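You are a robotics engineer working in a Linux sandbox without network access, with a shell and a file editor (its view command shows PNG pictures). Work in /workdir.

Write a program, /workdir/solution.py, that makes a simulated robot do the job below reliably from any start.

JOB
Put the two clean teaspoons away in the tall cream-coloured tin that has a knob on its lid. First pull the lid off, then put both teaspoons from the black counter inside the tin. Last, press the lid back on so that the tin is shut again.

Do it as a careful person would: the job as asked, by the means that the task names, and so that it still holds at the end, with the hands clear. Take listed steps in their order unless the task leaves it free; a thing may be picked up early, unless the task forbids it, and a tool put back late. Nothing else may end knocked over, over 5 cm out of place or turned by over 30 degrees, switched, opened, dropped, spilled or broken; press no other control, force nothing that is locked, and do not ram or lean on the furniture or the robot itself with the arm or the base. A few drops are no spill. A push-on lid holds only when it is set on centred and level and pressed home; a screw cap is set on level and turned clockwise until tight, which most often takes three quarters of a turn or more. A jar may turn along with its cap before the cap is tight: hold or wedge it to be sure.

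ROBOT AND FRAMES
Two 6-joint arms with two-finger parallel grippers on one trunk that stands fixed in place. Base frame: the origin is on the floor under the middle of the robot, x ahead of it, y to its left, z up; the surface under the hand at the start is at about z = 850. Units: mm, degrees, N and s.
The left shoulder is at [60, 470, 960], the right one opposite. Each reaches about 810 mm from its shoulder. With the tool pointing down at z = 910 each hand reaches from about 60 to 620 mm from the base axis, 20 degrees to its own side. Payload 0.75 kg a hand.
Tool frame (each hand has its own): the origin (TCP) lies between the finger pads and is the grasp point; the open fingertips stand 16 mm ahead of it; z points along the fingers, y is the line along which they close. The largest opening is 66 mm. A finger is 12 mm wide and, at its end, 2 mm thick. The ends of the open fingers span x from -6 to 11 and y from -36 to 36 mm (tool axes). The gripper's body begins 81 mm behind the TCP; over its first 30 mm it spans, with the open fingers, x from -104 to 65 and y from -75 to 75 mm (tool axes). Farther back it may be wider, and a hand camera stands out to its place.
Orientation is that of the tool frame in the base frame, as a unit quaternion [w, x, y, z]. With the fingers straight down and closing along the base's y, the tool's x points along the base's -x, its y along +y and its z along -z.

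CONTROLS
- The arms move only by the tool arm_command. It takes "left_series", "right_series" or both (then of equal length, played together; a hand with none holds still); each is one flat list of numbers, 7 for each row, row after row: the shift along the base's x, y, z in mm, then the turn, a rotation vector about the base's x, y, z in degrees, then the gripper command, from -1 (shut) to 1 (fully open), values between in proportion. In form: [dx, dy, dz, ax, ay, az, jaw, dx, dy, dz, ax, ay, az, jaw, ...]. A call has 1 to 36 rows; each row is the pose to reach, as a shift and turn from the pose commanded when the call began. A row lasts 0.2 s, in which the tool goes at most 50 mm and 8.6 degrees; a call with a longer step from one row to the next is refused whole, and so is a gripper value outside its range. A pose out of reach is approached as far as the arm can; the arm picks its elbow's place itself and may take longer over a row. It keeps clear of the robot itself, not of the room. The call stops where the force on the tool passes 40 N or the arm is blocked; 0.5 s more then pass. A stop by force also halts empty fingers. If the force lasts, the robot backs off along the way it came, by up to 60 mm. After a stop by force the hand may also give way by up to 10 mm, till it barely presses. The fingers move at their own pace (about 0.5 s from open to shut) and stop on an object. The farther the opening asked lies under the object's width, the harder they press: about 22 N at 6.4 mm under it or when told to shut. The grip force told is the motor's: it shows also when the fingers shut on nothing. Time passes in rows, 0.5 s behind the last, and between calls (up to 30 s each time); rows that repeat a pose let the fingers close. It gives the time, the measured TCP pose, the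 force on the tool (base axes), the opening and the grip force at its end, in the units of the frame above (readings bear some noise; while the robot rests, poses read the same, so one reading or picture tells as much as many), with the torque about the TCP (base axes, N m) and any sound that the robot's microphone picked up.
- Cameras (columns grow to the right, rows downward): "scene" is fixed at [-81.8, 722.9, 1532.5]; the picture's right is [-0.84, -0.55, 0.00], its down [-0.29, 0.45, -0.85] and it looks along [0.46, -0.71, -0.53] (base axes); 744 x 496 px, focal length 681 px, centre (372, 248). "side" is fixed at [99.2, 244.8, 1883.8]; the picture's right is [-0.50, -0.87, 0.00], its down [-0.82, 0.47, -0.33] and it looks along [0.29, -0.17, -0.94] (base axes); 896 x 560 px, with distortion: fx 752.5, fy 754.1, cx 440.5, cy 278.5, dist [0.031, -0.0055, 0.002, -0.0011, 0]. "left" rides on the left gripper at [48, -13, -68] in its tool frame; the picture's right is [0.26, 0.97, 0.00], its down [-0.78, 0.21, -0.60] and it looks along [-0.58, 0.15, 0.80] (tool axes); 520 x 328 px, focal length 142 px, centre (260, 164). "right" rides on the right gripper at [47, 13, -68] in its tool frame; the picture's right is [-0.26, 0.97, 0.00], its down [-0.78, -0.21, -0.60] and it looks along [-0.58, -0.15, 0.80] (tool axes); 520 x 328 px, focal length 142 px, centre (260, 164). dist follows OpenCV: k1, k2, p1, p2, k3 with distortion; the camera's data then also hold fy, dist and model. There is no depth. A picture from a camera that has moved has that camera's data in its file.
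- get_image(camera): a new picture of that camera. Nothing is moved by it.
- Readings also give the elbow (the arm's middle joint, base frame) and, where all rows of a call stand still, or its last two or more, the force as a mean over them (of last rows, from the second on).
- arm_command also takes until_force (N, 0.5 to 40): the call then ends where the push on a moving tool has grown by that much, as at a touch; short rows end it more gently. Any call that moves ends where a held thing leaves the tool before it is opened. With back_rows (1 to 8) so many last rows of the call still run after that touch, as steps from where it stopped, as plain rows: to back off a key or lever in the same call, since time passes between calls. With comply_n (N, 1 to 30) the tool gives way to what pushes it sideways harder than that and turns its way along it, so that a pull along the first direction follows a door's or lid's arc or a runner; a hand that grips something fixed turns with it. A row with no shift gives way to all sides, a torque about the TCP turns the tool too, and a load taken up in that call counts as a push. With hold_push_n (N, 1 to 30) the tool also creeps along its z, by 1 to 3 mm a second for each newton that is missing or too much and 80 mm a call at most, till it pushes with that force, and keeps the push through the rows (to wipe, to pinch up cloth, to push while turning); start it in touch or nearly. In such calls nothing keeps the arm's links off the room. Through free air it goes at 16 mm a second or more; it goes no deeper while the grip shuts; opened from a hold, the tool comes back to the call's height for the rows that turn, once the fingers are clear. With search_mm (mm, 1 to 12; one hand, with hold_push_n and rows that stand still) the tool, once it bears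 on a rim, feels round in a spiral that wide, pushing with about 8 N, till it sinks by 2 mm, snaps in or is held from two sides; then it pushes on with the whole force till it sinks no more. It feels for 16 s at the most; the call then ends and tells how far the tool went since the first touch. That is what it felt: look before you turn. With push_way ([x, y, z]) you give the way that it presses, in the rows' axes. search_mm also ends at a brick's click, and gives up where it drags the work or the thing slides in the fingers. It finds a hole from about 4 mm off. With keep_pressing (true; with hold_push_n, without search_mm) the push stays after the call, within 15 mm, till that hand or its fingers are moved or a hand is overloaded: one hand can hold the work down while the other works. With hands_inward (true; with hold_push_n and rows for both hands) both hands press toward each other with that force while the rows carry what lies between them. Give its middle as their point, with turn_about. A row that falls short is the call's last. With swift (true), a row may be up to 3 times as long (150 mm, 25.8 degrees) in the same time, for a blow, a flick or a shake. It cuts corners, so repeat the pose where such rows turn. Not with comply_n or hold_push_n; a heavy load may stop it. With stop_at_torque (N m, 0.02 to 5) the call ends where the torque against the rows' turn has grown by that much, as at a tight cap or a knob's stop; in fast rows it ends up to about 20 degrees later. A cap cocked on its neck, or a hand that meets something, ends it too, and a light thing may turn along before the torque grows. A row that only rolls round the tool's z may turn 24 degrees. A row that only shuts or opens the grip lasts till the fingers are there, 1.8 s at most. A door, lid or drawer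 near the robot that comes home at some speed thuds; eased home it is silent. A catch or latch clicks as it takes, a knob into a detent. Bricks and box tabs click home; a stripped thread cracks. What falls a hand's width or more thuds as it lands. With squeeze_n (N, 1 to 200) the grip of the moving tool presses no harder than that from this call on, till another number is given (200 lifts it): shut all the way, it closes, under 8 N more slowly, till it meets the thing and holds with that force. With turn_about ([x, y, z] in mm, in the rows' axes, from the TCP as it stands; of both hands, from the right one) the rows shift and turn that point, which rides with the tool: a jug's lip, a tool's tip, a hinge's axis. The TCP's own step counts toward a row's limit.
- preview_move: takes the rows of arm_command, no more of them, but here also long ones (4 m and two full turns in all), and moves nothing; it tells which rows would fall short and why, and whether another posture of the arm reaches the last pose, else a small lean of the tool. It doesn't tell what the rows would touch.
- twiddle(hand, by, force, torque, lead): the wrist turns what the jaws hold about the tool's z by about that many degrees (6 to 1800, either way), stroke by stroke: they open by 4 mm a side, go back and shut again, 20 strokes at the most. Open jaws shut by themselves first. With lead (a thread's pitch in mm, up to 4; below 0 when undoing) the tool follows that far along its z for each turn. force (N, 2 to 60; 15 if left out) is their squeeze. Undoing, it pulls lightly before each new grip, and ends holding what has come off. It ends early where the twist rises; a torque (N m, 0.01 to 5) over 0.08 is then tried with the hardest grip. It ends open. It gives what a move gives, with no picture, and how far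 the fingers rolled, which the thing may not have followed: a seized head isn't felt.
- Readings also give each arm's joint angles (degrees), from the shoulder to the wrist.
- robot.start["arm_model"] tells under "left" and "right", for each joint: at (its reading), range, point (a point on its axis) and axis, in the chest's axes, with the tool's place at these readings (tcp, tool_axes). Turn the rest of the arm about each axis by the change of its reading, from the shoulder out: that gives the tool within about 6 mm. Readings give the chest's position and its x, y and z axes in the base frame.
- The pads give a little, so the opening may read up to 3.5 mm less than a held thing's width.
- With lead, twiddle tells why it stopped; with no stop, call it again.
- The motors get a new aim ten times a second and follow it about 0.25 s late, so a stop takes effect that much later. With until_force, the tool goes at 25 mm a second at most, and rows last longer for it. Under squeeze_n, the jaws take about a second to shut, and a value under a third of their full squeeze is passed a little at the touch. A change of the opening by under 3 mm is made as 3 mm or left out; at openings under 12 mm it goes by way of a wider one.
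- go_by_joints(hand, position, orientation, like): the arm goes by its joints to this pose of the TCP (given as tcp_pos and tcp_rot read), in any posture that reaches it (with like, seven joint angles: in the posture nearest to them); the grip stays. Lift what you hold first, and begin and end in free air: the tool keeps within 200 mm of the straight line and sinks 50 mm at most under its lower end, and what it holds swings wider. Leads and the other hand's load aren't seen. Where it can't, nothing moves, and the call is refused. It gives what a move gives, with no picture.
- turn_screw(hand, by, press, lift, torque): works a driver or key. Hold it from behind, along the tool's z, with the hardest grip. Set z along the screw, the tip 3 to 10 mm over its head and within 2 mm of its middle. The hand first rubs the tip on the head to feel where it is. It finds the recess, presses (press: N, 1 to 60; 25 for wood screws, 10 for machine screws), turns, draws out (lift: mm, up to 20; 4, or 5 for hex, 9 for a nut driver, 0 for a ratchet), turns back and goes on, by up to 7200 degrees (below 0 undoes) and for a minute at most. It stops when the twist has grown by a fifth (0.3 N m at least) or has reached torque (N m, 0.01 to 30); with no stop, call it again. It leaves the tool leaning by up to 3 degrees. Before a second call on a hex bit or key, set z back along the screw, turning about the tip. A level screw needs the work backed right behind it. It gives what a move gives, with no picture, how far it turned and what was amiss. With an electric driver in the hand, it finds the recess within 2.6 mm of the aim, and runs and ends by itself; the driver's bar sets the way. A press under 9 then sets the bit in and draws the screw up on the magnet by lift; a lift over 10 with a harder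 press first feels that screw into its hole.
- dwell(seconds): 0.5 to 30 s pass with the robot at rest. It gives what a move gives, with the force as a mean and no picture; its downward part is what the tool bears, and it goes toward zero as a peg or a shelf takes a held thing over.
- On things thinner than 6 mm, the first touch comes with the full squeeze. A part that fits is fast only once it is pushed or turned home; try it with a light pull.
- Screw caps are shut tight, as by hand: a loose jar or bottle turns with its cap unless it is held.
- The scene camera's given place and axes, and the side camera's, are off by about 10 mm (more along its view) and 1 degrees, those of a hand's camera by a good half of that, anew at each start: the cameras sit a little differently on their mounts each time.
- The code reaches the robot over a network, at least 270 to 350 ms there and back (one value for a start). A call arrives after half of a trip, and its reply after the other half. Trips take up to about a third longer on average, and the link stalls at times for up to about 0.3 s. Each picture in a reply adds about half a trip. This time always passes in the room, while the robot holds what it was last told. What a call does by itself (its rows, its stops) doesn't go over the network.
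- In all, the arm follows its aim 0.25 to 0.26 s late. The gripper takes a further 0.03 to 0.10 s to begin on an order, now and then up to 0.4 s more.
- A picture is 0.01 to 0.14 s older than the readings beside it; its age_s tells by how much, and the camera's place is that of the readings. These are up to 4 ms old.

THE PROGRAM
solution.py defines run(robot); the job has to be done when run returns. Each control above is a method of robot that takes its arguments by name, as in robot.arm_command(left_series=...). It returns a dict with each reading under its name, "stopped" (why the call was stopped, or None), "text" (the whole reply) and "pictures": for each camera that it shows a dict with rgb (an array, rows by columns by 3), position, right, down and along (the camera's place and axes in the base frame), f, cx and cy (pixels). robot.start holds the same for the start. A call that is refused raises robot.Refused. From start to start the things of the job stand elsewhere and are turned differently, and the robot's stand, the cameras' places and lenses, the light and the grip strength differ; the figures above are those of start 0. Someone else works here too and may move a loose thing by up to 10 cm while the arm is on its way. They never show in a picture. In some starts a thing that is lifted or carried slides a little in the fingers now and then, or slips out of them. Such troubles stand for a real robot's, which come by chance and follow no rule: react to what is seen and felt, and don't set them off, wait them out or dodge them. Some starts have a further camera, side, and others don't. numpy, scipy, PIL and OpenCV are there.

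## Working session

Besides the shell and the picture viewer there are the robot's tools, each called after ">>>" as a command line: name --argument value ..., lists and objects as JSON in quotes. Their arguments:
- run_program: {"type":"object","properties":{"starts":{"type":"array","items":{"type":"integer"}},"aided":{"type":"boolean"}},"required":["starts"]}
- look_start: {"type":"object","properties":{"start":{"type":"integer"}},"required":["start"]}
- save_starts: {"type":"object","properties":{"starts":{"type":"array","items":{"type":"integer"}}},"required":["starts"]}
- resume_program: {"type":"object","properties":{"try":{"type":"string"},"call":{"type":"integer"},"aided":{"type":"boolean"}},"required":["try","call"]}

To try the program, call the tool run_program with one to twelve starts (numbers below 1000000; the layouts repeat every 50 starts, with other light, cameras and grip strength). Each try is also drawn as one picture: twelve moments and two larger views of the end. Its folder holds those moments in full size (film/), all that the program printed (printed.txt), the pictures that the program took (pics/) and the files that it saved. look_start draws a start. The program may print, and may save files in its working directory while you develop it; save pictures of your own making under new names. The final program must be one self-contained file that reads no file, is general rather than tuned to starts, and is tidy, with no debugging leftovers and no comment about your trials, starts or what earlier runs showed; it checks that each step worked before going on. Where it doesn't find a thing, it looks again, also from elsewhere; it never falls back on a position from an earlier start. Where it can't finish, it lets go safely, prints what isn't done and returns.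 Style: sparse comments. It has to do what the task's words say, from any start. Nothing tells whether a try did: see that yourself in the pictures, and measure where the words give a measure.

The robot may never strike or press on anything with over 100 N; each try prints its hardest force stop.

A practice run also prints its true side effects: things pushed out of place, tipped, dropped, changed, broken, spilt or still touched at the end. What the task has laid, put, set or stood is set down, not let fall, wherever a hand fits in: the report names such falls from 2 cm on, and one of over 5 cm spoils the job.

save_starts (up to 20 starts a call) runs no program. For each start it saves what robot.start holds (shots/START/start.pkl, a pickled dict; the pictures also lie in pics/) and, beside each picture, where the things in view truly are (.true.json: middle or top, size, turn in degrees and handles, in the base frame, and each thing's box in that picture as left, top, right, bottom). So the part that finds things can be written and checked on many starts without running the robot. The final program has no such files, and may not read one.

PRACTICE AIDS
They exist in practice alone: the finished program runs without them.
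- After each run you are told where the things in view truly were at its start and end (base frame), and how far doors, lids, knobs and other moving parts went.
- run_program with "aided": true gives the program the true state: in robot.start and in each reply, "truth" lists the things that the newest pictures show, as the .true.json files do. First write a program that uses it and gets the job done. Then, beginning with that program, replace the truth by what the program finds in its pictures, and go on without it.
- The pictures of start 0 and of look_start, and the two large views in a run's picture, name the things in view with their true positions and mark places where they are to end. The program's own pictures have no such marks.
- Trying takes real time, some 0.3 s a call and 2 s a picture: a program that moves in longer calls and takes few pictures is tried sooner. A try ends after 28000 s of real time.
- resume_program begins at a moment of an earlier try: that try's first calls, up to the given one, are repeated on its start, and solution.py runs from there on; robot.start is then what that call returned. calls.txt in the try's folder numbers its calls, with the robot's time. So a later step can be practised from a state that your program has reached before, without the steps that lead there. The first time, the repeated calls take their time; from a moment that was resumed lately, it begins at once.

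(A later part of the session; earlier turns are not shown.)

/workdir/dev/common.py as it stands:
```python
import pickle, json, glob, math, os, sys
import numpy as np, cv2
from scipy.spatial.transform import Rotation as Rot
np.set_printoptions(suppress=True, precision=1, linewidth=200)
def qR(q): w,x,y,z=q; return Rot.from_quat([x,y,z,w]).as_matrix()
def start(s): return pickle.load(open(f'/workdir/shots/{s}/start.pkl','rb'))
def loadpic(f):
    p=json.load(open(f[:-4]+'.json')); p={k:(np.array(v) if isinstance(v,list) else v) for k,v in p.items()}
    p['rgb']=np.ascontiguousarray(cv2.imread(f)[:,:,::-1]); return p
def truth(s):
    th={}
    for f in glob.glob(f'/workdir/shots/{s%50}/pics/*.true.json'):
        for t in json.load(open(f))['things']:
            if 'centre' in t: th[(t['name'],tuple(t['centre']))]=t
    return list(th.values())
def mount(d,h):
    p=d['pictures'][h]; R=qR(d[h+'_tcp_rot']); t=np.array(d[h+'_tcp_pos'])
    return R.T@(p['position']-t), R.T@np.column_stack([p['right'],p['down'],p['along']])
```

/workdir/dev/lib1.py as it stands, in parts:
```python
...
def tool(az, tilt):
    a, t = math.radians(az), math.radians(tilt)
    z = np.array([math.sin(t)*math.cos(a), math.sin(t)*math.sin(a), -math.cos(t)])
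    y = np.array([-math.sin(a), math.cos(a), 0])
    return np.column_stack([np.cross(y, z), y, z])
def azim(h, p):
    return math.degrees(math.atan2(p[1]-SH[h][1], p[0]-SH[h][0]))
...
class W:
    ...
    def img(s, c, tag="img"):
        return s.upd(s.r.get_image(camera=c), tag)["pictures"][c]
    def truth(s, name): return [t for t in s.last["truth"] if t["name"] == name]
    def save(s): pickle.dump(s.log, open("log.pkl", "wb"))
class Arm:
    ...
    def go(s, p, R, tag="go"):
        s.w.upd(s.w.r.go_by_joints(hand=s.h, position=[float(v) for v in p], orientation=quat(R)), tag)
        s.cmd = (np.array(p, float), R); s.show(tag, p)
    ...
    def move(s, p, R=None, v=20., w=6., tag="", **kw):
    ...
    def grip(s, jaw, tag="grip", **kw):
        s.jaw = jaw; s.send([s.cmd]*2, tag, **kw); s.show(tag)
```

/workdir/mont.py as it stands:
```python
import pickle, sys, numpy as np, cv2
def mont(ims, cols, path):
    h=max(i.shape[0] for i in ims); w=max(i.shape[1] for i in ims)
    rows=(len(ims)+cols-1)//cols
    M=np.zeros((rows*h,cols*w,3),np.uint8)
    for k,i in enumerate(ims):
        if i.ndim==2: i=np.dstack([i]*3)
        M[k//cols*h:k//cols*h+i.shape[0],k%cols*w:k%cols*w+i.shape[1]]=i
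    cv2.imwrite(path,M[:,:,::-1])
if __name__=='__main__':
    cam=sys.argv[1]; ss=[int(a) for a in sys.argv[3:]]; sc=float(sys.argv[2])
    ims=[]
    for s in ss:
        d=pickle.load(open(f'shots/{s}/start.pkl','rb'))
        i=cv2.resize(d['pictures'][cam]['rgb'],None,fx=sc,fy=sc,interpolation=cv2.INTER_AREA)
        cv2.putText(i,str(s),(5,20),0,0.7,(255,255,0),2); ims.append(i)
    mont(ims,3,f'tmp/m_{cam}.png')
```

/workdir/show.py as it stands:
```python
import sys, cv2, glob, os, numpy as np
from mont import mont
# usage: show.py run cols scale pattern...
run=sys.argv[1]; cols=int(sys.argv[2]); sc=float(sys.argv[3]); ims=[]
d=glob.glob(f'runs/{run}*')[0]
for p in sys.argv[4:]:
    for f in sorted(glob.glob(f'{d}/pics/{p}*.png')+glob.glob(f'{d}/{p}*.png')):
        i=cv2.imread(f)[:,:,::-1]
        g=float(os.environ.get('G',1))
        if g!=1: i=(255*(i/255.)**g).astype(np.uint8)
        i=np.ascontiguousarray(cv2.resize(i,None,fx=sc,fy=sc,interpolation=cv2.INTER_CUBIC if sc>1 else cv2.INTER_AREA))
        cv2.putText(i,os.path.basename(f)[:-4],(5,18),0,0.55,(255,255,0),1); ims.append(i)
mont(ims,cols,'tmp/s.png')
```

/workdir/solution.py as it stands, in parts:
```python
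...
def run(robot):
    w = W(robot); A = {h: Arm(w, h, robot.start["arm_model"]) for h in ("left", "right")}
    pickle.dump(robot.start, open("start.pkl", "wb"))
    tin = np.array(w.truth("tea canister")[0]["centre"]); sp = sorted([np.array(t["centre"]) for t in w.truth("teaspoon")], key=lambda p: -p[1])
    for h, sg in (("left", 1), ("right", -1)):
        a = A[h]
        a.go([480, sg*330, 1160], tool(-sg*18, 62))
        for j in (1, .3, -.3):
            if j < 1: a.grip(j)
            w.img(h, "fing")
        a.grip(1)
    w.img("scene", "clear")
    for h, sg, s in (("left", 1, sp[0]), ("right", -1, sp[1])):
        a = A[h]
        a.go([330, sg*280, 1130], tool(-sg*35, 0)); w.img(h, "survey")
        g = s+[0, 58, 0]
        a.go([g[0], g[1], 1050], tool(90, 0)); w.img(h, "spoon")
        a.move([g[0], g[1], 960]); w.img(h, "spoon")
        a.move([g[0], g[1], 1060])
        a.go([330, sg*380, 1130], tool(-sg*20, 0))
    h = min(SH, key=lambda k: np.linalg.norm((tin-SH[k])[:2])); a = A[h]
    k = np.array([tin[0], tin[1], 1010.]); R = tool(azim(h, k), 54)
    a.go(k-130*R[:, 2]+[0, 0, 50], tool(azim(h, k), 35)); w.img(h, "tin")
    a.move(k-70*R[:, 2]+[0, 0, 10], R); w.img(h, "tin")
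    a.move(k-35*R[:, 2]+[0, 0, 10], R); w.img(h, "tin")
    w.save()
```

```bash
cd /workdir; cat > dev/fingfit.py <<'E'
import sys; sys.path.insert(0,'/workdir/dev')
from common import *
from scipy.ndimage import map_coordinates
from scipy.optimize import least_squares
def nominal(h):
    s=1 if h=='left' else -1
    t=np.array([47.6,-12.6*s,-68.2]); a=-t/np.linalg.norm(t); a=np.array([-.578,.153*s,.801]); a/=np.linalg.norm(a)
    r=np.array([.2557*s,.9668,0]); r-=a*(r@a); r/=np.linalg.norm(r)
    return t,np.column_stack([r,np.cross(a,r),a])
def segs(m,w):
    out=[]
    for s in(1,-1):
        f=np.array([1,s,1]); g=np.array([0,w/2,0])
        A=(m[0:3]+g)*f; B=(m[3:6]+g)*f; A2=(m[10:13]+g)*f
        out+=[(A2+np.array([m[6],m[7],-1])*f*22,A2,s),(A,B,s),(B,B+np.array([m[8],m[9],-1])*f*45,s)]
    return out
def proj(P,t,R):
    c=(P-t)@R; return np.stack([260+142.1*c[...,0]/c[...,2]-.5,164+142.1*c[...,1]/c[...,2]-.5],-1)
N=[10,4,14]
def samples(m,w,t,R):
    P=[];Nn=[]
    for k,(a,b,s) in enumerate(segs(m,w)):
        u=np.linspace(*[(0,.9),(.25,.75),(.06,1)][k%3],N[k%3])[:,None]; p=proj(a+(b-a)*u,t,R)
        d=p[-1]-p[0]; d/=np.linalg.norm(d); n=np.array([-d[1],d[0]])*s
        P.append(p); Nn.append(np.tile(n,(len(p),1)))
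    return np.vstack(P),np.vstack(Nn)
def at(I,p): return map_coordinates(I,[p[...,1],p[...,0]],order=1,mode='nearest')
def edges(I,P,Nn,r):
    u=np.arange(-r-1,r+1.01,.25); v=at(I,P[:,None]+Nn[:,None]*u[None,:,None])
    g=v[:,8:]-v[:,:-8]; uu=u[4:-4]; k=g.argmax(1); gm=g.max(1)
    wgt=np.clip(g-.6*gm[:,None],0,None)*(np.abs(uu[None]-uu[k][:,None])<2)
    return (wgt*uu).sum(1)/(wgt.sum(1)+1e-9),gm
data=[]
for r in ['008_start1']+[os.path.basename(x) for x in sorted(glob.glob('/workdir/runs/009_*'))]:
    for h in('left','right'):
        fs=sorted(glob.glob(f'/workdir/runs/{r}/pics/*{h}.png'))[1:4]
        ws=[66,43,20 if r[:3]=='008' else 23]
        data.append((r,h,[(w,cv2.GaussianBlur(cv2.imread(f).max(2).astype(np.float32),(0,0),.5),f) for w,f in zip(ws,fs)]))
m=np.array([8,0,16,-4,0,16,.45,.45,-.2,0,8,1,16.])
X=[]
for r,h,ims in data:
    t,R=nominal(h); best=(-1,)
    for dx in range(-12,13,2):
      for dy in range(-12,13,2):
        for dz in range(-21,22,3):
            tt=t+R@[dx,dy,dz]; sc=0
            for w,I,f in ims[:1]:
                P,Nn=samples(m,w,tt,R); sc+=np.clip(at(I,P+3*Nn)-at(I,P-3*Nn),-40,40).mean()
            if sc>best[0]: best=(sc,dx,dy,dz)
    X.append([*best[1:],0,0,0]); 
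X=np.array(X,float)
def cam(h,x):
    t,R=nominal(h); return t+R@x[:3],R@Rot.from_rotvec(x[3:],degrees=True).as_matrix()
for it,rad in enumerate([6,5,4,3,2,2]):
    obs=[]
    for (r,h,ims),x in zip(data,X):
        for w,I,f in ims:
            P,Nn=samples(m,w,*cam(h,x)); d,g=edges(I,P,Nn,rad); obs.append((P+Nn*d[:,None],Nn,g>25))
    def res(z):
        mm=z[:13]; XX=z[13:].reshape(-1,6); o=[]; k=0
        for (r,h,ims),x in zip(data,XX):
            c=cam(h,x)
            for w,I,f in ims:
                P,_=samples(mm,w,*c); E,Nn,ok=obs[k]; k+=1; o.append(((P-E)*Nn).sum(1)*ok)
            o.append(x/[8,8,16,.7,.7,.7]*.5)
        o.append([(mm[2]-16)*5,(mm[12]-16)*5,(mm[5]-16)*.1,(mm[10]-mm[0])*.1])
        return np.concatenate(o)
    z=least_squares(res,np.r_[m,X.ravel()],loss='soft_l1',f_scale=.4,max_nfev=6).x; m=z[:13]; X=z[13:].reshape(-1,6)
    rr=res(z); print(np.round(m,2).tolist(),np.median(np.abs(rr[rr!=0])))
for (r,h,_),x in zip(data,X): print(r,h,x)
print(X.mean(0),X.std(0))
pickle.dump((m,{(r,h):cam(h,x) for (r,h,_),x in zip(data,X)}),open('/workdir/tmp/fing.pkl','wb'))
sys.path.insert(0,'/workdir'); from mont import mont
out=[]
for (r,h,ims),x in list(zip(data,X))[::3]:
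    for w,I,f in ims[::2]:
        i=cv2.resize(cv2.imread(f)[70:250,150:370,::-1],None,fx=1.7,fy=1.7)
        for p in samples(m,w,*cam(h,x))[0]: cv2.circle(i,tuple(int(v) for v in (p+.5-[150,70])*1.7),1,(255,0,0),-1)
        out.append(i)
mont(out,4,'/workdir/tmp/s.png')
E
time python3 dev/fingfit.py
```

```text
[8.0, 0.0, 16.0, -4.0, 0.0, 16.0, 0.45, 0.45, -0.2, 0.0, 8.0, 1.0, 16.0] 2.458274118116221
[8.0, 0.0, 16.0, -4.0, 0.0, 16.0, 0.45, 0.45, -0.2, 0.0, 8.0, 1.0, 16.0] 2.3744572876465764
[8.0, -0.03, 16.01, -3.99, -0.01, 16.0, 0.33, 0.48, -0.21, 0.1, 8.06, 1.01, 16.03] 1.7823648023620424
[8.0, -0.98, 16.25, -3.41, -0.15, 16.2, 0.1, 0.71, -0.36, 0.11, 10.07, 1.5, 16.76] 0.7999434630069889
[8.0, -1.0, 16.25, -3.39, -0.13, 16.2, 0.1, 0.55, -0.32, 0.1, 10.0, 1.47, 16.73] 0.6700106731827533
[7.99, -1.04, 16.27, -3.37, -0.11, 16.22, 0.14, 0.61, -0.34, 0.11, 9.87, 1.42, 16.69] 0.7141534442812519
008_start1 left [-0.2  2.4 21.1 -0.4 -0.3 -0. ]
008_start1 right [-1.6  0.2  9.1 -0.3  0.6 -0.1]
009_start0 left [-0.1  0.2  3.  -0.4 -0.2  0. ]
009_start0 right [-4.  -8.1 11.9 -0.  -0.   0. ]
009_start12 left [-2.4 -2.  -0.  -0.  -0.6  0.2]
009_start12 right [-3.7 -0.   3.   0.   0.5 -0. ]
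009_start17 left [-0.4 -7.9  9.1 -0.2 -0.5  0.3]
009_start17 right [-1.7 -5.7 12.  -0.4  0.4  0. ]
009_start2 left [-4.  -3.8 12.1 -0.3 -0.  -0. ]
009_start2 right [ 0.5 -7.7  3.  -0.4  0.7 -0.2]
009_start25 left [-0.2 -5.7  0.  -0.5 -0.4  0.1]
009_start25 right [-6.1 -0.3 14.8  0.3 -0.1 -0.1]
009_start33 left [-2.1 -4.1 -0.1  0.1 -0.3  0.1]
009_start33 right [ 0.5 -7.7  3.  -0.4  0.7 -0.1]
009_start4 left [ 1.7 -6.1 20.9  0.1 -0.5  0.1]
009_start4 right [ -0.  -11.7   3.   -0.4  -0.   -0. ]
009_start9 left [ 1.8  2.1  3.  -0.3 -0.3  0.1]
009_start9 right [-1.7 -0.1  5.9  0.1  0.5 -0.1]
[-1.3 -3.7  7.5 -0.2  0.   0. ] [2.1 4.  6.6 0.2 0.4 0.1]
real	0m22.730s
user	0m23.723s
sys	0m0.084s
```

View /workdir/tmp/s.png

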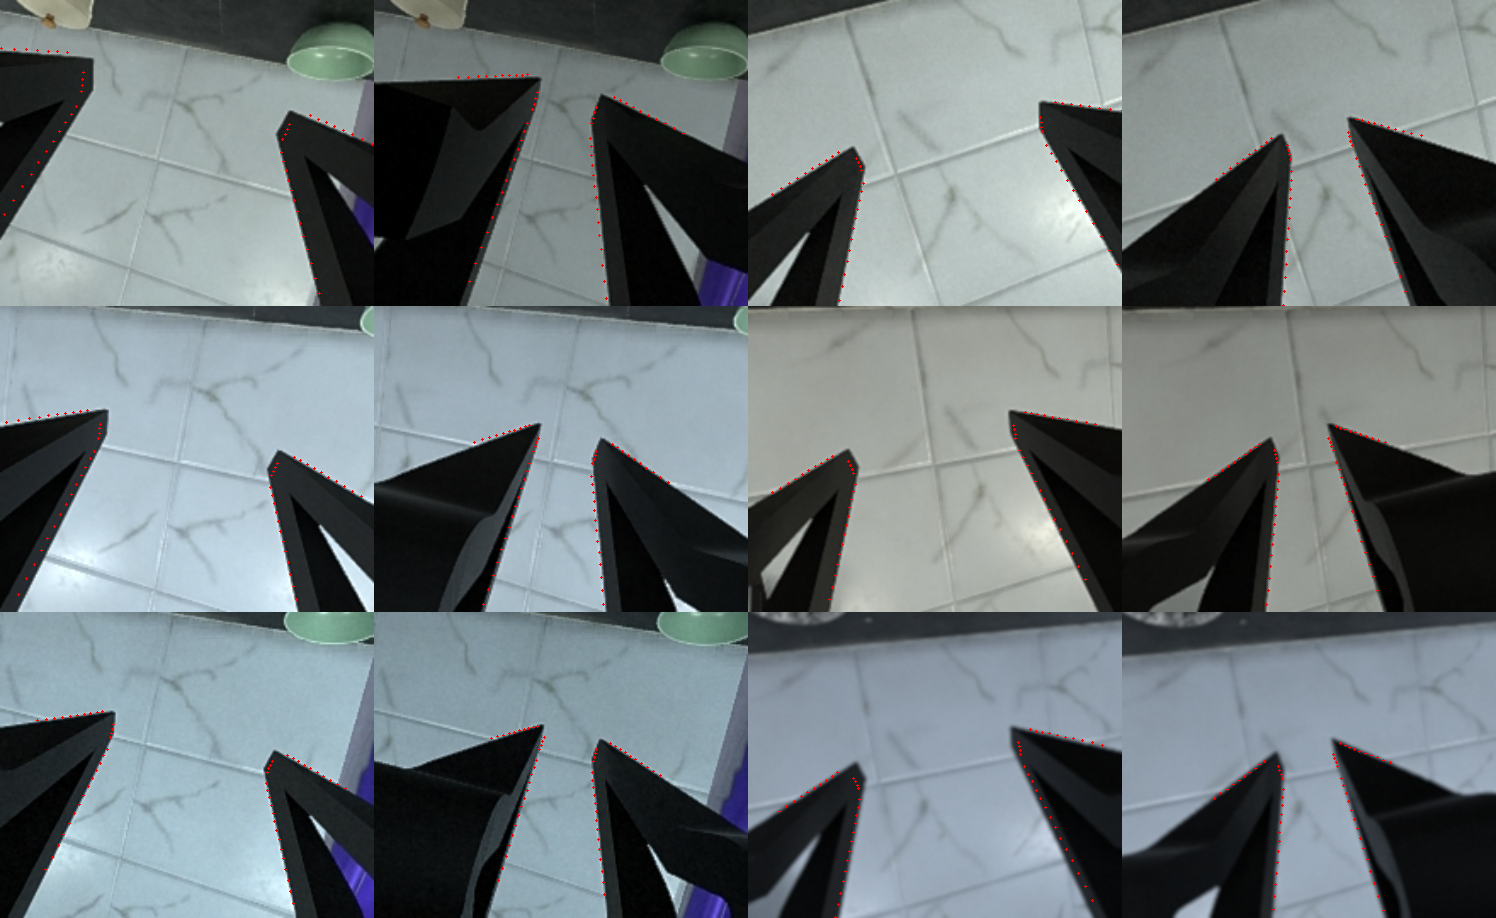

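```bash
cd /workdir; python3 - <<'E'
s=open('dev/fingfit.py').read()
s=s.replace("z=least_squares(res,np.r_[m,X.ravel()],loss='soft_l1',f_scale=.4,max_nfev=6).x; m=z[:13]; X=z[13:].reshape(-1,6)",
"""z=np.r_[m,X.ravel()]
    r0=res(z); J=np.zeros((len(r0),len(z)))
    for i in range(len(z)):
        zz=z.copy(); zz[i]+=1e-4; J[:,i]=(res(zz)-r0)/1e-4
    d=np.zeros(len(z))
    for _ in range(5):
        ww=1/np.sqrt(1+((r0+J@d)/(rad/6))**2); d=-np.linalg.solve(J.T@(J*ww[:,None])+1e-3*np.eye(len(z)),J.T@(r0*ww))
    z=z+d; m=z[:13]; X=z[13:].reshape(-1,6)""")
s=s.replace("[6,5,4,3,2,2]","[8,8,6,5,4,3,2,2]").replace("(mm[10]-mm[0])*.1]","(mm[10]-mm[0])*.1,(mm[6]-.3)*2]")
open('dev/fingfit.py','w').write(s)
E
time python3 dev/fingfit.py
```

```text
[7.3, -0.27, 16.01, -3.13, 0.68, 12.02, 0.19, 0.5, -0.34, 0.08, 7.23, 2.62, 16.0] 0.23843043882716572
[9.1, -0.13, 16.0, -0.89, -0.0, 16.64, 0.21, 0.43, -0.36, 0.1, 8.22, 1.37, 16.0] 0.08642284197817274
[8.3, 0.34, 16.0, -1.16, 0.06, 15.22, 0.21, 0.44, -0.36, 0.1, 8.28, 1.55, 16.0] 0.08022263784767782
[8.44, 0.27, 16.0, -1.21, 0.06, 15.44, 0.21, 0.44, -0.36, 0.1, 8.26, 1.67, 16.0] 0.07832992964118961
[8.34, 0.27, 16.0, -1.24, 0.06, 15.45, 0.21, 0.44, -0.36, 0.1, 8.23, 1.68, 16.0] 0.07773961889485367
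[8.3, 0.26, 16.0, -1.26, 0.06, 15.46, 0.21, 0.44, -0.36, 0.1, 8.21, 1.68, 16.0] 0.07725876771225461
[8.25, 0.25, 16.0, -1.3, 0.06, 15.47, 0.21, 0.44, -0.36, 0.1, 8.17, 1.69, 16.0] 0.0761693488262779
[8.22, 0.25, 16.0, -1.32, 0.06, 15.47, 0.21, 0.44, -0.36, 0.1, 8.15, 1.69, 16.0] 0.07601592752625425
008_start1 left [-1.7  6.4 12.6 -0.3  0.2 -0. ]
008_start1 right [ 0.8  3.5  2.  -0.3 -0.4  0.5]
009_start0 left [-0.8  2.2 -1.6 -1.   0.1 -0.1]
009_start0 right [-2.1 -5.4  7.7  0.  -1.3  0.2]
009_start12 left [-3.1  0.2 -3.4 -0.2 -0.1  0. ]
009_start12 right [-1.9  3.  -3.7 -0.1 -0.4  0.2]
009_start17 left [-1.2 -4.1  0.7  0.  -0.5  0.1]
009_start17 right [ 0.1 -1.7  3.9 -0.1 -0.6  0.4]
009_start2 left [-4.6 -1.   8.8  0.1  0.1 -0.3]
009_start2 right [ 1.5 -3.2 -4.8  0.1  0.3 -0. ]
009_start25 left [-0.8 -1.6 -6.5  0.1  0.   0.5]
009_start25 right [-7.2  2.7  9.3  0.1  0.5 -0.4]
009_start33 left [-2.7 -0.7 -5.4  0.4  0.1  0.1]
009_start33 right [ 1.5 -3.6 -3.   0.3  0.1  0.2]
009_start4 left [ 0.8 -3.5 15.2 -0.3  0.1  0.2]
009_start4 right [-0.  -5.9 -8.4  0.4  0.  -0.4]
009_start9 left [ 1.2  5.8 -3.2 -0.   0.2  0.3]
009_start9 right [ 0.2  2.2  1.5 -0.1 -0.8  0.1]
[-1.1 -0.3  1.2 -0.  -0.1  0.1] [2.2 3.6 6.7 0.3 0.4 0.3]
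real	0m19.407s
user	0m20.353s
sys	0m0.102s
```

```bash
cd /workdir; cat > dev/e6.py <<'E'
def run(robot):
    w = W(robot); a = Arm(w, "right", robot.start["arm_model"]); L = Arm(w, "left", robot.start["arm_model"])
    a.jaw = -1; a.cmd = (a.p+[0, 0, 25], a.R)
    a.go([565, -11, 1085], a.R)
    for z, r in ((1010, 70), (960, 80)):
        try:
            L.go([569-r*.2, -12+r+60, z+20], tool(-80, 50)); w.img("left")
        except robot.Refused as e: print(e)
    w.img("right"); w.img("scene"); w.img("side")
    print(w.truth("lid"), w.truth("tea canister"))
    w.save()
E
sed -i 's/        print(f"\[{s.w.n}\]\(.*\)")$/        print(f"[{s.w.n}]\1", file=LOG, flush=True)/; s/^SH = /LOG = open("dbg.txt", "w")\nSH = /' dev/lib1.py; grep -n LOG dev/lib1.py | cut -c1-60; cp runs/008_start1/model.pkl tmp/model1.pkl; python3 - <<'E'
import pickle
m=pickle.load(open('/workdir/tmp/model1.pkl','rb'))
s=open('/workdir/dev/e6.py').read().replace('robot.start["arm_model"]','MODEL')
open('/workdir/dev/model1.py','w').write('MODEL = '+repr(m)+'\n'); open('/workdir/dev/e6.py','w').write(s)
E
cat dev/lib1.py dev/model1.py dev/e6.py > solution.py
```

```text
6:LOG = open("dbg.txt", "w")
72:        print(f"[{s.w.n}] {tag} t={l['t']} p={s.p} err={N
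```

>>> resume_program --try "004_start1" --call 27 --aided true

```text
start 1: the program ran to its end; ended at 32 s after 8 calls; force stops 0; side effects: tea canister/cap is still touched; picture: runs/010_start1/film.png
truly, at the start (base frame, mm): tea canister middle [569.0, -12.0, 917.0], turned 75.0 degrees; teaspoon middle [410.0, 150.0, 857.0], turned -90.0 degrees; teaspoon middle [430.0, -240.0, 857.0], turned -90.0 degrees; can of tomatoes middle [330.0, -50.0, 905.0], turned -90.0 degrees; lid middle [569.0, -12.0, 993.0], turned 75.0 degrees; ramekin middle [350.0, -410.0, 873.0], turned -90.0 degrees
truly, at the end (base frame, mm): tea canister middle [570.0, -15.0, 917.0], turned 75.0 degrees; teaspoon middle [410.0, 150.0, 857.0], turned -90.0 degrees; teaspoon middle [430.0, -240.0, 857.0], turned -90.0 degrees; lid middle [573.0, -16.0, 1047.0], turned 76.0 degrees; can of tomatoes middle [330.0, -50.0, 905.0], turned -90.0 degrees; garlic skin middle [563.0, 456.0, 866.0], turned -90.0 degrees; garlic skin middle [578.0, 457.0, 866.0], turned -90.0 degrees; garlic bulb middle [569.0, 469.0, 877.0], turned -90.0 degrees; garlic skin middle [558.0, 467.0, 866.0], turned -90.0 degrees; garlic skin middle [579.0, 474.0, 866.0], turned -90.0 degrees; bowl middle [750.0, 450.0, 884.0], turned -90.0 degrees
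[{'name': 'lid', 'centre': [573.0, -16.0, 1047.0], 'size': [112.0, 112.0, 44.0], 'yaw': 76.0, 'tilt': 2, 'foot_top_z': [1022.0, 1072.0], 'handles': [[574.0, -16.0, 1064.0]]}] [{'name': 'tea canister', 'centre': [570.0, -15.0, 917.0], 'size': [106.0, 106.0, 135.0], 'yaw': 75.0, 'tilt': 0, 'foot_top_z': [850.0, 985.0]}]
```

```bash
cd /workdir; python3 - <<'E'
import cv2, numpy as np, glob
from mont import mont
fs=sorted(glob.glob('runs/010_start1/pics/*left.png'))[-2:]; print(fs)
ims=[cv2.resize(cv2.imread(f)[0:230,130:390,::-1],None,fx=2.6,fy=2.6,interpolation=cv2.INTER_CUBIC)[::-1,::-1] for f in fs]
mont(ims,2,'tmp/s.png')
E
```

```text
['runs/010_start1/pics/036_left.png', 'runs/010_start1/pics/039_left.png']
```

View /workdir/tmp/s.png

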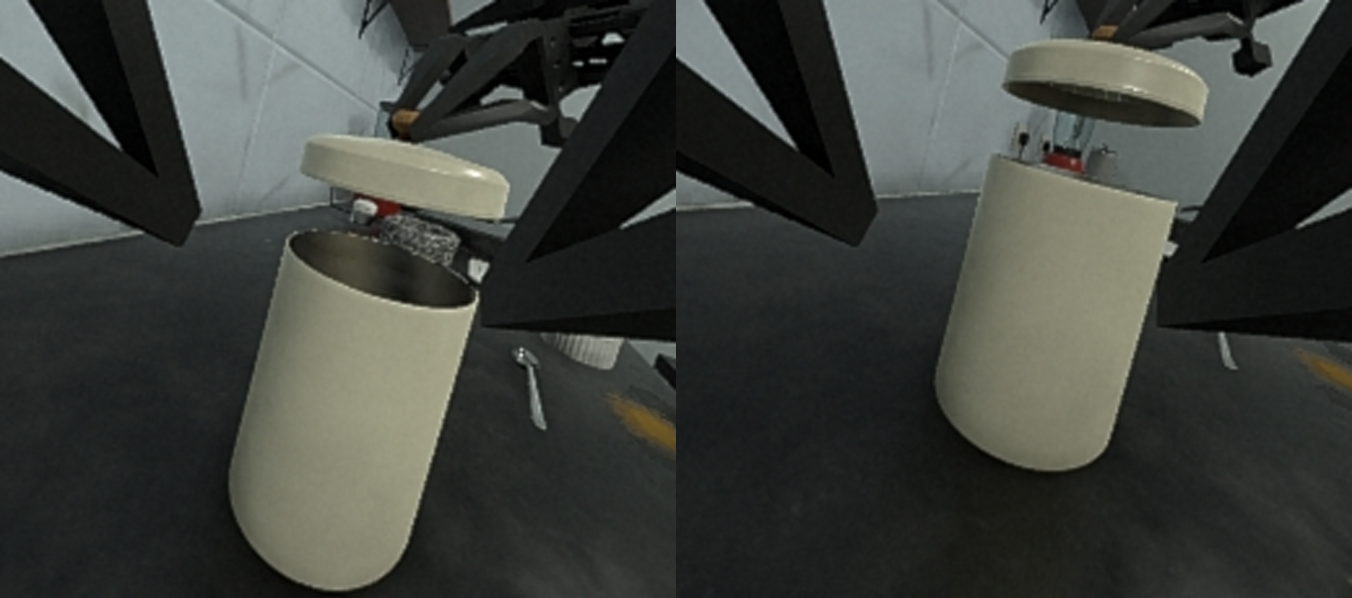

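```bash
cd /workdir; cat > dev/e7.py <<'E'
def run(robot):
    w = W(robot); L = Arm(w, "left", robot.start["arm_model"])
    L.go([440, 160, 1000], tool(0, 0)); w.img("left")
    L.move([450, 160, 915]); w.img("left")
    L.move([450, 160, 885]); w.img("left")
    L.move([420, 200, 1000], tool(-20, 20))
    L.move([400, 190, 930], tool(-10, 45))
    L.move([400, 170, 900], tool(-10, 50)); w.img("left")
    L.move([420, 165, 885], tool(-10, 52)); w.img("left")
    L.move([400, 200, 1000])
    w.save()
E
cat dev/lib1.py dev/e7.py > solution.py
```

```text
(no output)
```

>>> run_program --starts '[1]' --aided true

```text
start 1: the program ran to its end; ended at 16 s after 13 calls; force stops 0; side effects: none; picture: runs/011_start1/film.png
truly, at the start (base frame, mm): tea canister middle [569.0, -12.0, 917.0], turned 75.0 degrees; teaspoon middle [410.0, 150.0, 857.0], turned -90.0 degrees; teaspoon middle [430.0, -240.0, 857.0], turned -90.0 degrees; can of tomatoes middle [330.0, -50.0, 905.0], turned -90.0 degrees; lid middle [569.0, -12.0, 993.0], turned 75.0 degrees; ramekin middle [350.0, -410.0, 873.0], turned -90.0 degrees
truly, at the end (base frame, mm): tea canister middle [569.0, -12.0, 917.0], turned 75.0 degrees; teaspoon middle [410.0, 150.0, 857.0], turned -90.0 degrees; teaspoon middle [430.0, -240.0, 857.0], turned -90.0 degrees; lid middle [569.0, -12.0, 993.0], turned 75.0 degrees; can of tomatoes middle [330.0, -50.0, 905.0], turned -90.0 degrees; garlic skin middle [563.0, 456.0, 866.0], turned -90.0 degrees; garlic skin middle [558.0, 467.0, 866.0], turned -90.0 degrees; garlic bulb middle [569.0, 469.0, 877.0], turned -90.0 degrees; garlic skin middle [578.0, 457.0, 866.0], turned -90.0 degrees; garlic skin middle [579.0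, 474.0, 866.0], turned -90.0 degrees; ramekin middle [350.0, -410.0, 873.0], turned -90.0 degrees; bowl middle [750.0, 450.0, 884.0], turned -90.0 degrees
```

```bash
cd /workdir; python3 - <<'E'
import sys; sys.path.insert(0,'dev')
from common import *
from mont import mont
from scipy.ndimage import map_coordinates
m,C=pickle.load(open('tmp/fing.pkl','rb')); t,Rc=C[('008_start1','left')]
L=pickle.load(open('runs/011_start1/log.pkl','rb')); ims=[]
k=0
for tag,r in L:
    if tag!='img': continue
    R=qR(r['left_tcp_rot']); p=np.array(r['left_tcp_pos']); pos=p+R@t; A=R@Rc; I=r['pictures']['left']['rgb']
    u,v=np.meshgrid(np.arange(240,60,-.25),np.arange(-30,30,.25))
    P=np.stack([410-v,u,0*u+853],-1) if k<3 else np.stack([410+0*u,u,860-v],-1)
    c=(P-pos)@A; x=260+142.1*c[...,0]/c[...,2]-.5; y=164+142.1*c[...,1]/c[...,2]-.5
    o=cv2.remap(I,x.astype('f'),y.astype('f'),cv2.INTER_CUBIC); o=(255*(o/255.)**.7).astype(np.uint8)
    for yy in(220,150,80): cv2.line(o,(int((240-yy)*4),0),(int((240-yy)*4),12),(255,0,0))
    cv2.line(o,(0,120 if k<3 else 160),(20,120 if k<3 else 160),(255,0,0)); print(pos)
    ims.append(o); k+=1
mont(ims,2,'tmp/s.png')
E
```

```text
[ 403.9  148.  1059.7]
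[414.9 147.7 976.7]
[415.6 147.8 946.5]
[331.  170.4 915.6]
[347.5 165.  896.4]
```

View /workdir/tmp/s.png

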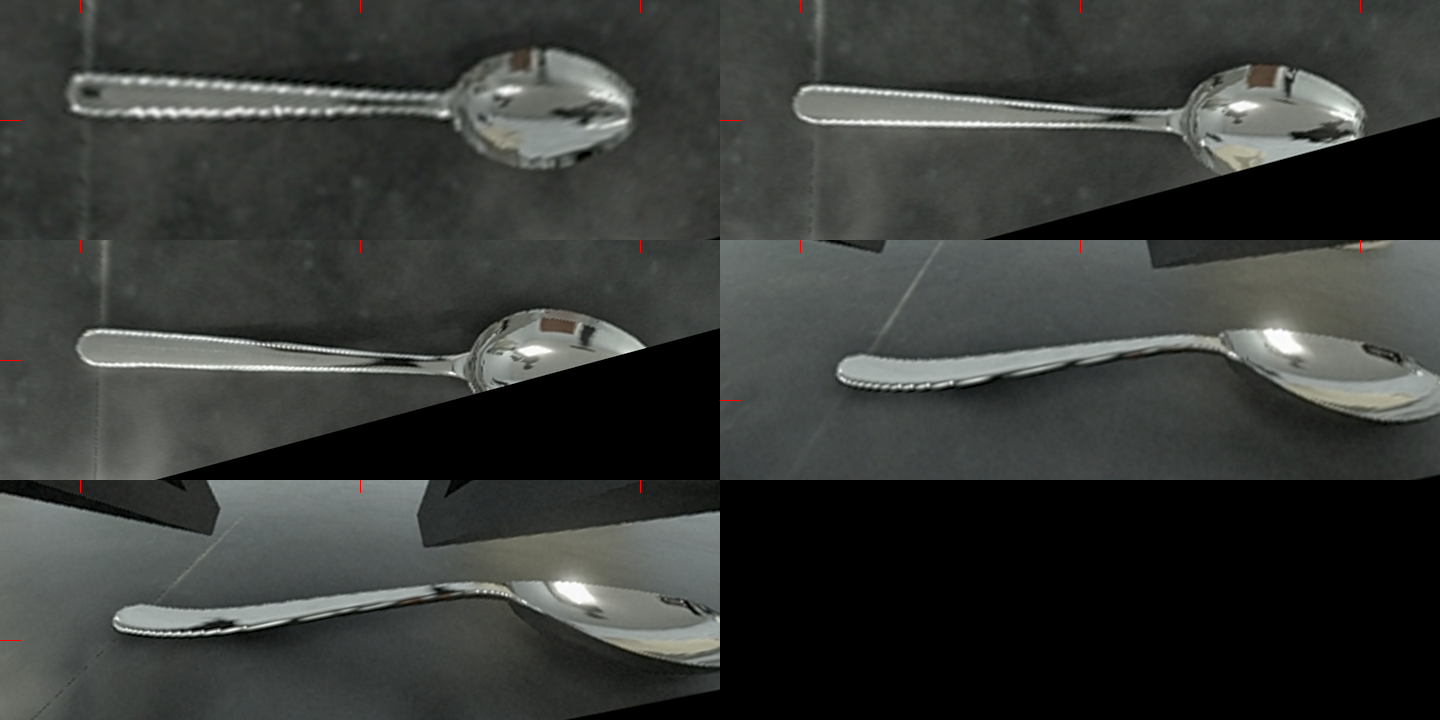

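```bash
cd /workdir; cat > dev/e8.py <<'E'
def st(w, cam="side"):
    w.img(cam)
    print("     ", [(t["name"][:5], t["centre"], t["tilt"], t["foot_top_z"]) for t in w.last["truth"] if t["name"] in ("lid", "tea canister", "teaspoon")], file=LOG)
def run(robot):
    w = W(robot); a = Arm(w, "left", robot.start["arm_model"]); h = "left"
    pickle.dump(robot.start["arm_model"], open("model.pkl", "wb"))
    tin = np.array(w.truth("tea canister")[0]["centre"]); sp = max([np.array(t["centre"]) for t in w.truth("teaspoon")], key=lambda p: p[1])
    k = np.array([tin[0], tin[1], 1013.]); R = tool(azim(h, k), 45)
    g = k - R@[3, 0, 2]
    a.go(g-50*R[:, 2]+[0, 0, 10], R); a.move(g-25*R[:, 2], R); a.move(g, R, v=8); w.img(h)
    a.grip(-1); w.img(h)
    a.move(a.p+[0, 0, 45], v=6); st(w)
    d = np.array([610, 300, 0.]); R2 = tool(azim(h, d), 45)
    a.move(d+[0, 0, a.p[2]], R2); a.move(d+[0, 0, 915], R2); st(w)
    a.move(d+[0, 0, 885], R2, v=5); st(w)
    a.grip(1); a.move(a.p-40*R2[:, 2]+[0, 0, 30]); a.move([430, 340, 1020], tool(-20, 10))
    # spoon
    beta = 25; R = tool(90, -beta); tip = np.array([-1.3, 0, 15.5])
    g = np.array([sp[0], sp[1]+60, 850])-R@tip
    a.jaw = -.15
    a.move(g+[0, 0, 110], R); a.move(g+[0, 0, 20], R); w.img(h)
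    for dz in (6, 2, -2, -6):
        a.move(g+[0, 0, dz], R, v=3, tag=f"dz{dz}")
    w.img(h)
    a.grip(-1); w.img(h)
    a.move(a.p+[0, 0, 40], v=10); st(w); w.img(h); w.img("scene")
    w.save()
E
cat dev/lib1.py dev/e8.py > solution.py
```

```text
(no output)
```

>>> run_program --starts '[5]' --aided true

```text
start 5: the program ran to its end; ended at 44 s after 30 calls; force stops 0; side effects: none; picture: runs/012_start5/film.png
truly, at the start (base frame, mm): tea canister middle [616.0, 98.0, 917.0], turned -171.0 degrees; teaspoon middle [410.0, 250.0, 857.0], turned -90.0 degrees; teaspoon middle [430.0, -140.0, 857.0], turned -90.0 degrees; can of tomatoes middle [330.0, 50.0, 905.0], turned -90.0 degrees; lid middle [616.0, 98.0, 993.0], turned -171.0 degrees; ramekin middle [350.0, -310.0, 873.0], turned -90.0 degrees
truly, at the end (base frame, mm): tea canister middle [617.0, 98.0, 917.0], turned -170.0 degrees; teaspoon middle [423.0, 194.0, 857.0], turned -88.0 degrees; teaspoon middle [430.0, -140.0, 857.0], turned -90.0 degrees; lid middle [615.0, 310.0, 872.0], turned -152.0 degrees; can of tomatoes middle [330.0, 50.0, 905.0], turned -90.0 degrees; garlic skin middle [563.0, 555.0, 866.0], turned -90.0 degrees; garlic skin middle [558.0, 566.0, 866.0], turned -90.0 degrees; garlic skin middle [579.0, 557.0, 866.0], turned -90.0 degrees; garlic bulb middle [569.0, 569.0, 877.0], turned -90.0 degrees; garlic skin middle [579.0, 574.0, 866.0], turned -90.0 degrees; ramekin middle [350.0, -310.0, 873.0], turned -90.0 degrees; bowl middle [750.0, 550.0, 884.0], turned -90.0 degrees
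```

```bash
cd /workdir; cut -c1-210 runs/012*/dbg.txt; G=0.7 python3 show.py 012 3 1 0[1-9][0-9]_left 00[1-9]_left
```

```text
[1] go t=2.3 p=[ 585.6  116.4 1056.6] err=[-1.6 -0.9 -5.3] tilt=44.0 F=[2.1, -2.5, 6.1] w=65.9 q=[34.  28.3 60.8 -0.1 46.9  0.5] e=[ 0.2  0.4 -0.1 -0.1  0.7  0.5]  
[2]  t=3.5 p=[ 600.9  107.9 1030.4] err=[-1.   0.5 -3.8] tilt=44.4 F=[-18.1, 11.2, -4.8] w=65.9 q=[33.8 32.5 59.  -0.  44.2  0.1] e=[ 0.1  0.3  0.9 -0.2  0.6  0.3]  
[3]  t=5.1 p=[ 616.9   97.6 1013.4] err=[ 0.3 -0.  -3.1] tilt=44.8 F=[-21.7, 14.2, -5.7] w=65.9 q=[33.7 37.4 54.   0.2 43.9  0.1] e=[ 0.1  0.4  0.8 -0.   0.2  0.2]  
[5] grip t=7.2 p=[ 617.2   96.7 1013.9] err=None tilt=44.8 F=[-18.4, 11.9, -0.8] w=19.8 q=[33.8 37.6 53.5  0.2 44.2 -0. ] e=[ 0.1  0.6  0.4 -0.   0.4  0.1]  pop
[7]  t=10.2 p=[ 617.4   97.2 1054.1] err=[ 0.2  0.5 -4.8] tilt=44.2 F=[-24.7, 15.9, -9.9] w=19.8 q=[33.8 38.7 43.5  0.1 53.6 -0.1] e=[ 0.1  0.5  0.9 -0.1  0.   0. ]  
      [('tea c', [617.0, 98.0, 917.0], 0, [850.0, 985.0]), ('teasp', [410.0, 250.0, 857.0], 0, [850.0, 864.0]), ('teasp', [430.0, -140.0, 857.0], 0, [850.0, 864.0]), ('lid', [618.0, 102.0, 1034.0], 2, [1010.0, 
[9]  t=13.8 p=[ 610.2  300.  1054.9] err=[0.2 0.  0.8] tilt=44.9 F=[19.5, -6.3, 3.5] w=19.8 q=[17.1 15.4 81.6  0.6 38.1 -0.6] e=[-0.   2.6 -0.2  0.4  0.7 -0.4]  
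[10]  t=16.2 p=[610.  300.8 914.1] err=[ 0.   0.8 -0.9] tilt=44.6 F=[3.4, -1.3, 5.2] w=19.8 q=[17.1 24.2 96.5  0.1 14.9 -0.3] e=[-0.2  0.3 -0.1  0.3  0.8 -0.4]  
      [('tea c', [617.0, 98.0, 917.0], 0, [850.0, 985.0]), ('teasp', [410.0, 250.0, 857.0], 0, [850.0, 864.0]), ('teasp', [430.0, -140.0, 857.0], 0, [850.0, 864.0]), ('lid', [612.0, 310.0, 893.0], 1, [869.0, 91
[12]  t=18.9 p=[612.3 299.  892.7] err=[ 2.3 -1.   7.7] tilt=45.8 F=[2.2, -1.9, 9.7] w=19.8 q=[17.2 26.6 97.8  0.2  9.8 -0.4] e=[-0.1 -0.4 -0.3  0.4  0.4 -0.5]  
      [('tea c', [617.0, 98.0, 917.0], 0, [850.0, 985.0]), ('teasp', [410.0, 250.0, 857.0], 0, [850.0, 864.0]), ('teasp', [430.0, -140.0, 857.0], 0, [850.0, 864.0]), ('lid', [615.0, 309.0, 872.0], 0, [850.0, 89
[14] grip t=20.9 p=[613.2 300.6 890.6] err=None tilt=45.8 F=[4.1, -1.0, 8.6] w=65.9 q=[17.  26.9 97.8  1.1  9.5 -1.7] e=[-0.3 -0.1 -0.3  1.4  0.1 -1.8]  
[15]  t=22.6 p=[586.8 307.6 952.1] err=[ 0.6 -1.4  3.2] tilt=46.2 F=[15.6, -4.1, -3.7] w=65.9 q=[ 17.   16.4 101.5   1.4  15.9  -2. ] e=[-0.   2.3 -0.1  0.8 -0.1 -0.7]  
[16]  t=25.3 p=[ 430.1  341.7 1025. ] err=[0.1 1.7 5. ] tilt=10.9 F=[1.2, 0.0, -8.1] w=65.9 q=[19.1 -0.6 98.2 -0.  71.6 -0.9] e=[-0.3  1.7  0.8  0.1 -0.3 -0.3]  
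[17]  t=30.0 p=[410.1 315.7 979.4] err=[0.1 0.3 4.8] tilt=24.9 F=[14.5, -2.8, 1.1] w=28.1 q=[ 11.4   2.1 106.8  26.4  67.4  91.4] e=[ 0.2  1.7  0.1 -0.5  0.2 -0.2]  
[18]  t=31.9 p=[410.6 316.1 886.8] err=[0.6 0.7 2.2] tilt=25.0 F=[2.7, -1.1, 6.5] w=28.1 q=[ 11.2  10.6 115.4  31.3  52.9  82.3] e=[ 0.  -0.2  0.1 -0.3  0.3  0.1]  
[20] dz6 t=34.5 p=[411.1 315.4 871.1] err=[1.1 0.  0.5] tilt=25.1 F=[3.0, 1.0, 5.7] w=28.1 q=[ 11.3  12.4 116.4  32.6  50.3  80.5] e=[-0.1  0.1  0.2 -0.  -0.1  0. ]  
[21] dz2 t=35.7 p=[411.  315.4 867.2] err=[1.  0.  0.6] tilt=25.1 F=[3.8, 0.0, 6.2] w=28.1 q=[ 11.3  12.9 116.6  32.9  49.7  80. ] e=[-0.1  0.   0.2 -0.  -0.1  0. ]  
[22] dz-2 t=37.0 p=[411.4 315.4 863.6] err=[1.4 0.  1. ] tilt=25.1 F=[2.7, 1.0, 6.7] w=28.1 q=[ 11.3  13.4 116.7  33.2  49.2  79.6] e=[-0.1  0.   0.1 -0.1 -0.   0.2]  
[23] dz-6 t=38.3 p=[411.7 315.3 860.9] err=[ 1.7 -0.1  2.3] tilt=25.2 F=[4.5, 1.9, 9.6] w=27.7 q=[ 11.3  13.8 116.9  33.6  48.7  79. ] e=[-0.2 -0.1  0.  -0.   0.1  0.1]  
[25] grip t=40.2 p=[411.8 315.3 860.9] err=None tilt=25.2 F=[-0.9, 1.8, 7.5] w=0.0 q=[ 11.2  13.8 116.9  33.7  48.7  78.9] e=[-0.2 -0.1  0.1  0.1  0.  -0. ]  
[27]  t=42.5 p=[412.7 315.8 905.2] err=[0.9 0.5 4.3] tilt=25.0 F=[-1.2, -0.7, -9.0] w=0.0 q=[ 11.3   8.3 114.4  30.2  54.6  84.1] e=[ 0.   1.7  0.8 -0.2 -0.4  0.2]  
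      [('tea c', [617.0, 98.0, 917.0], 0, [850.0, 985.0]), ('teasp', [423.0, 194.0, 857.0], 13, [847.0, 868.0]), ('teasp', [430.0, -140.0, 857.0], 0, [850.0, 864.0]), ('lid', [615.0, 310.0, 872.0], 0, [850.0, 8
```

View /workdir/tmp/s.png

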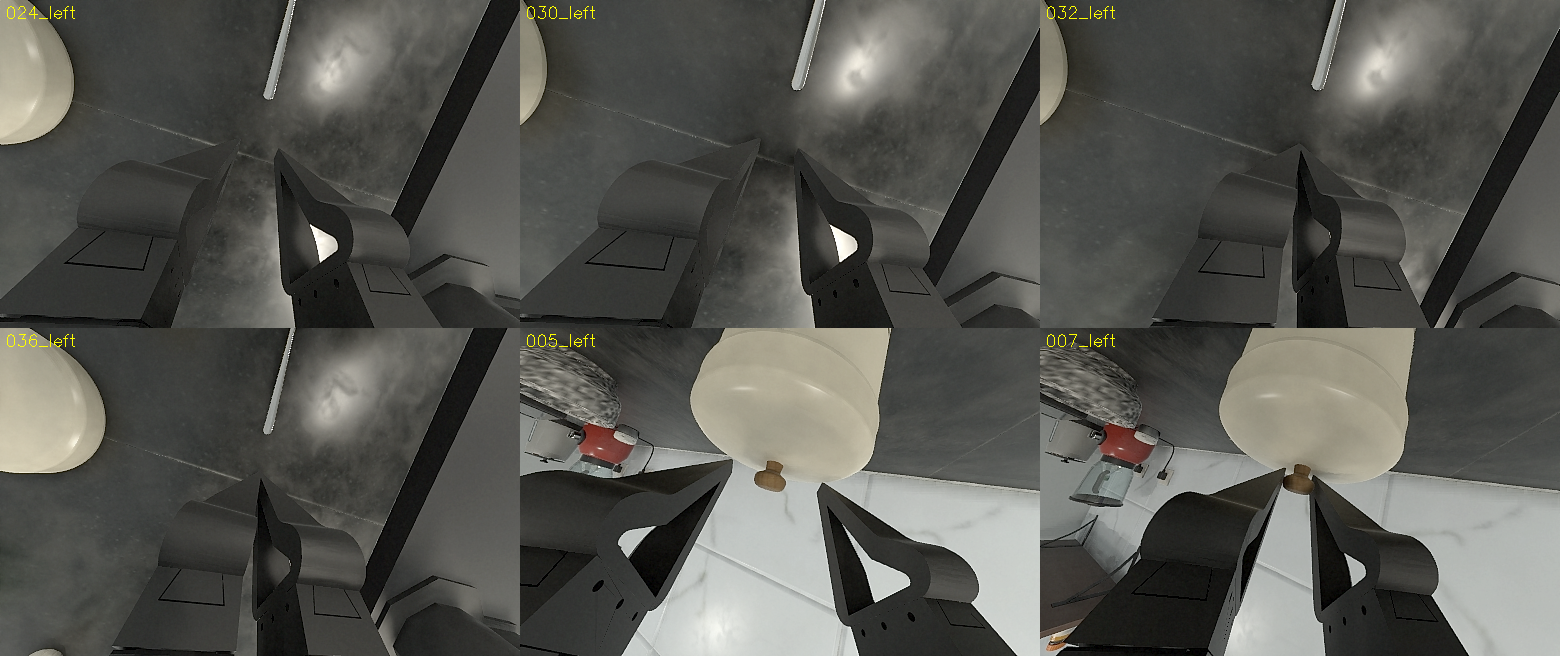

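```bash
cd /workdir; python3 - <<'E'
import pickle
m=pickle.load(open('/workdir/runs/012_start5/model.pkl','rb'))
open('/workdir/dev/model5.py','w').write('MODEL = '+repr(m)+'\n')
E
cat > dev/e9.py <<'E'
def st(w, cam="side"):
    w.img(cam)
    print("     ", [(t["name"][:5], t["centre"], t["yaw"], t["tilt"], t["foot_top_z"], t.get("handles")) for t in w.last["truth"] if t["name"] in ("teaspoon", "tea canister") and t["centre"][1] > -50], file=LOG)
def run(robot):
    w = W(robot); a = Arm(w, "left", MODEL); h = "left"; a.jaw = -1; a.cmd = (a.p, a.R)
    a.go([415, 290, 930], a.R); a.grip(-.3); st(w)
    t = max(w.truth("teaspoon"), key=lambda t: t["centre"][1]); sp = np.array(t["centre"])
    beta = 25; R = tool(t["yaw"]+180, -beta); tip = np.array([-1.3, 0, 15.5]); u = np.array([math.cos(math.radians(t["yaw"])), math.sin(math.radians(t["yaw"])), 0])
    g = np.array([sp[0], sp[1], 850])-60*u-R@tip
    a.move(g+[0, 0, 20], R); w.img(h)
    for dz in (4, -4, -9):
        a.move(g+[0, 0, dz], R, v=3, tag=f"dz{dz}")
    w.img(h)
    a.grip(-1); w.img(h)
    a.move(a.p+[0, 0, 40], v=10); st(w); w.img(h)
    az = azim(h, [617, 98]); 
    a.move([430, 270, 1050], R); a.move([470, 230, 1110], tool(az, 20)); st(w)
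    a.move([560, 137, 1135], tool(az, 55)); st(w); w.img(h)
    a.move([617, 98, 1135], tool(az, 57)); st(w); w.img(h); w.img("scene")
    w.save()
E
cat dev/lib1.py dev/model5.py dev/e9.py > solution.py
```

```text
(no output)
```

>>> resume_program --try "012_start5" --call 27 --aided true

```text
start 5: the program ran to its end; ended at 73 s after 24 calls; force stops 0; side effects: none; picture: runs/013_start5/film.png
truly, at the start (base frame, mm): tea canister middle [616.0, 98.0, 917.0], turned -171.0 degrees; teaspoon middle [410.0, 250.0, 857.0], turned -90.0 degrees; teaspoon middle [430.0, -140.0, 857.0], turned -90.0 degrees; can of tomatoes middle [330.0, 50.0, 905.0], turned -90.0 degrees; lid middle [616.0, 98.0, 993.0], turned -171.0 degrees; ramekin middle [350.0, -310.0, 873.0], turned -90.0 degrees
truly, at the end (base frame, mm): tea canister middle [617.0, 98.0, 917.0], turned -170.0 degrees; teaspoon middle [430.0, 193.0, 857.0], turned -88.0 degrees; teaspoon middle [430.0, -140.0, 857.0], turned -90.0 degrees; can of tomatoes middle [330.0, 50.0, 905.0], turned -90.0 degrees; lid middle [615.0, 310.0, 872.0], turned -152.0 degrees; ramekin middle [350.0, -310.0, 873.0], turned -90.0 degrees
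```

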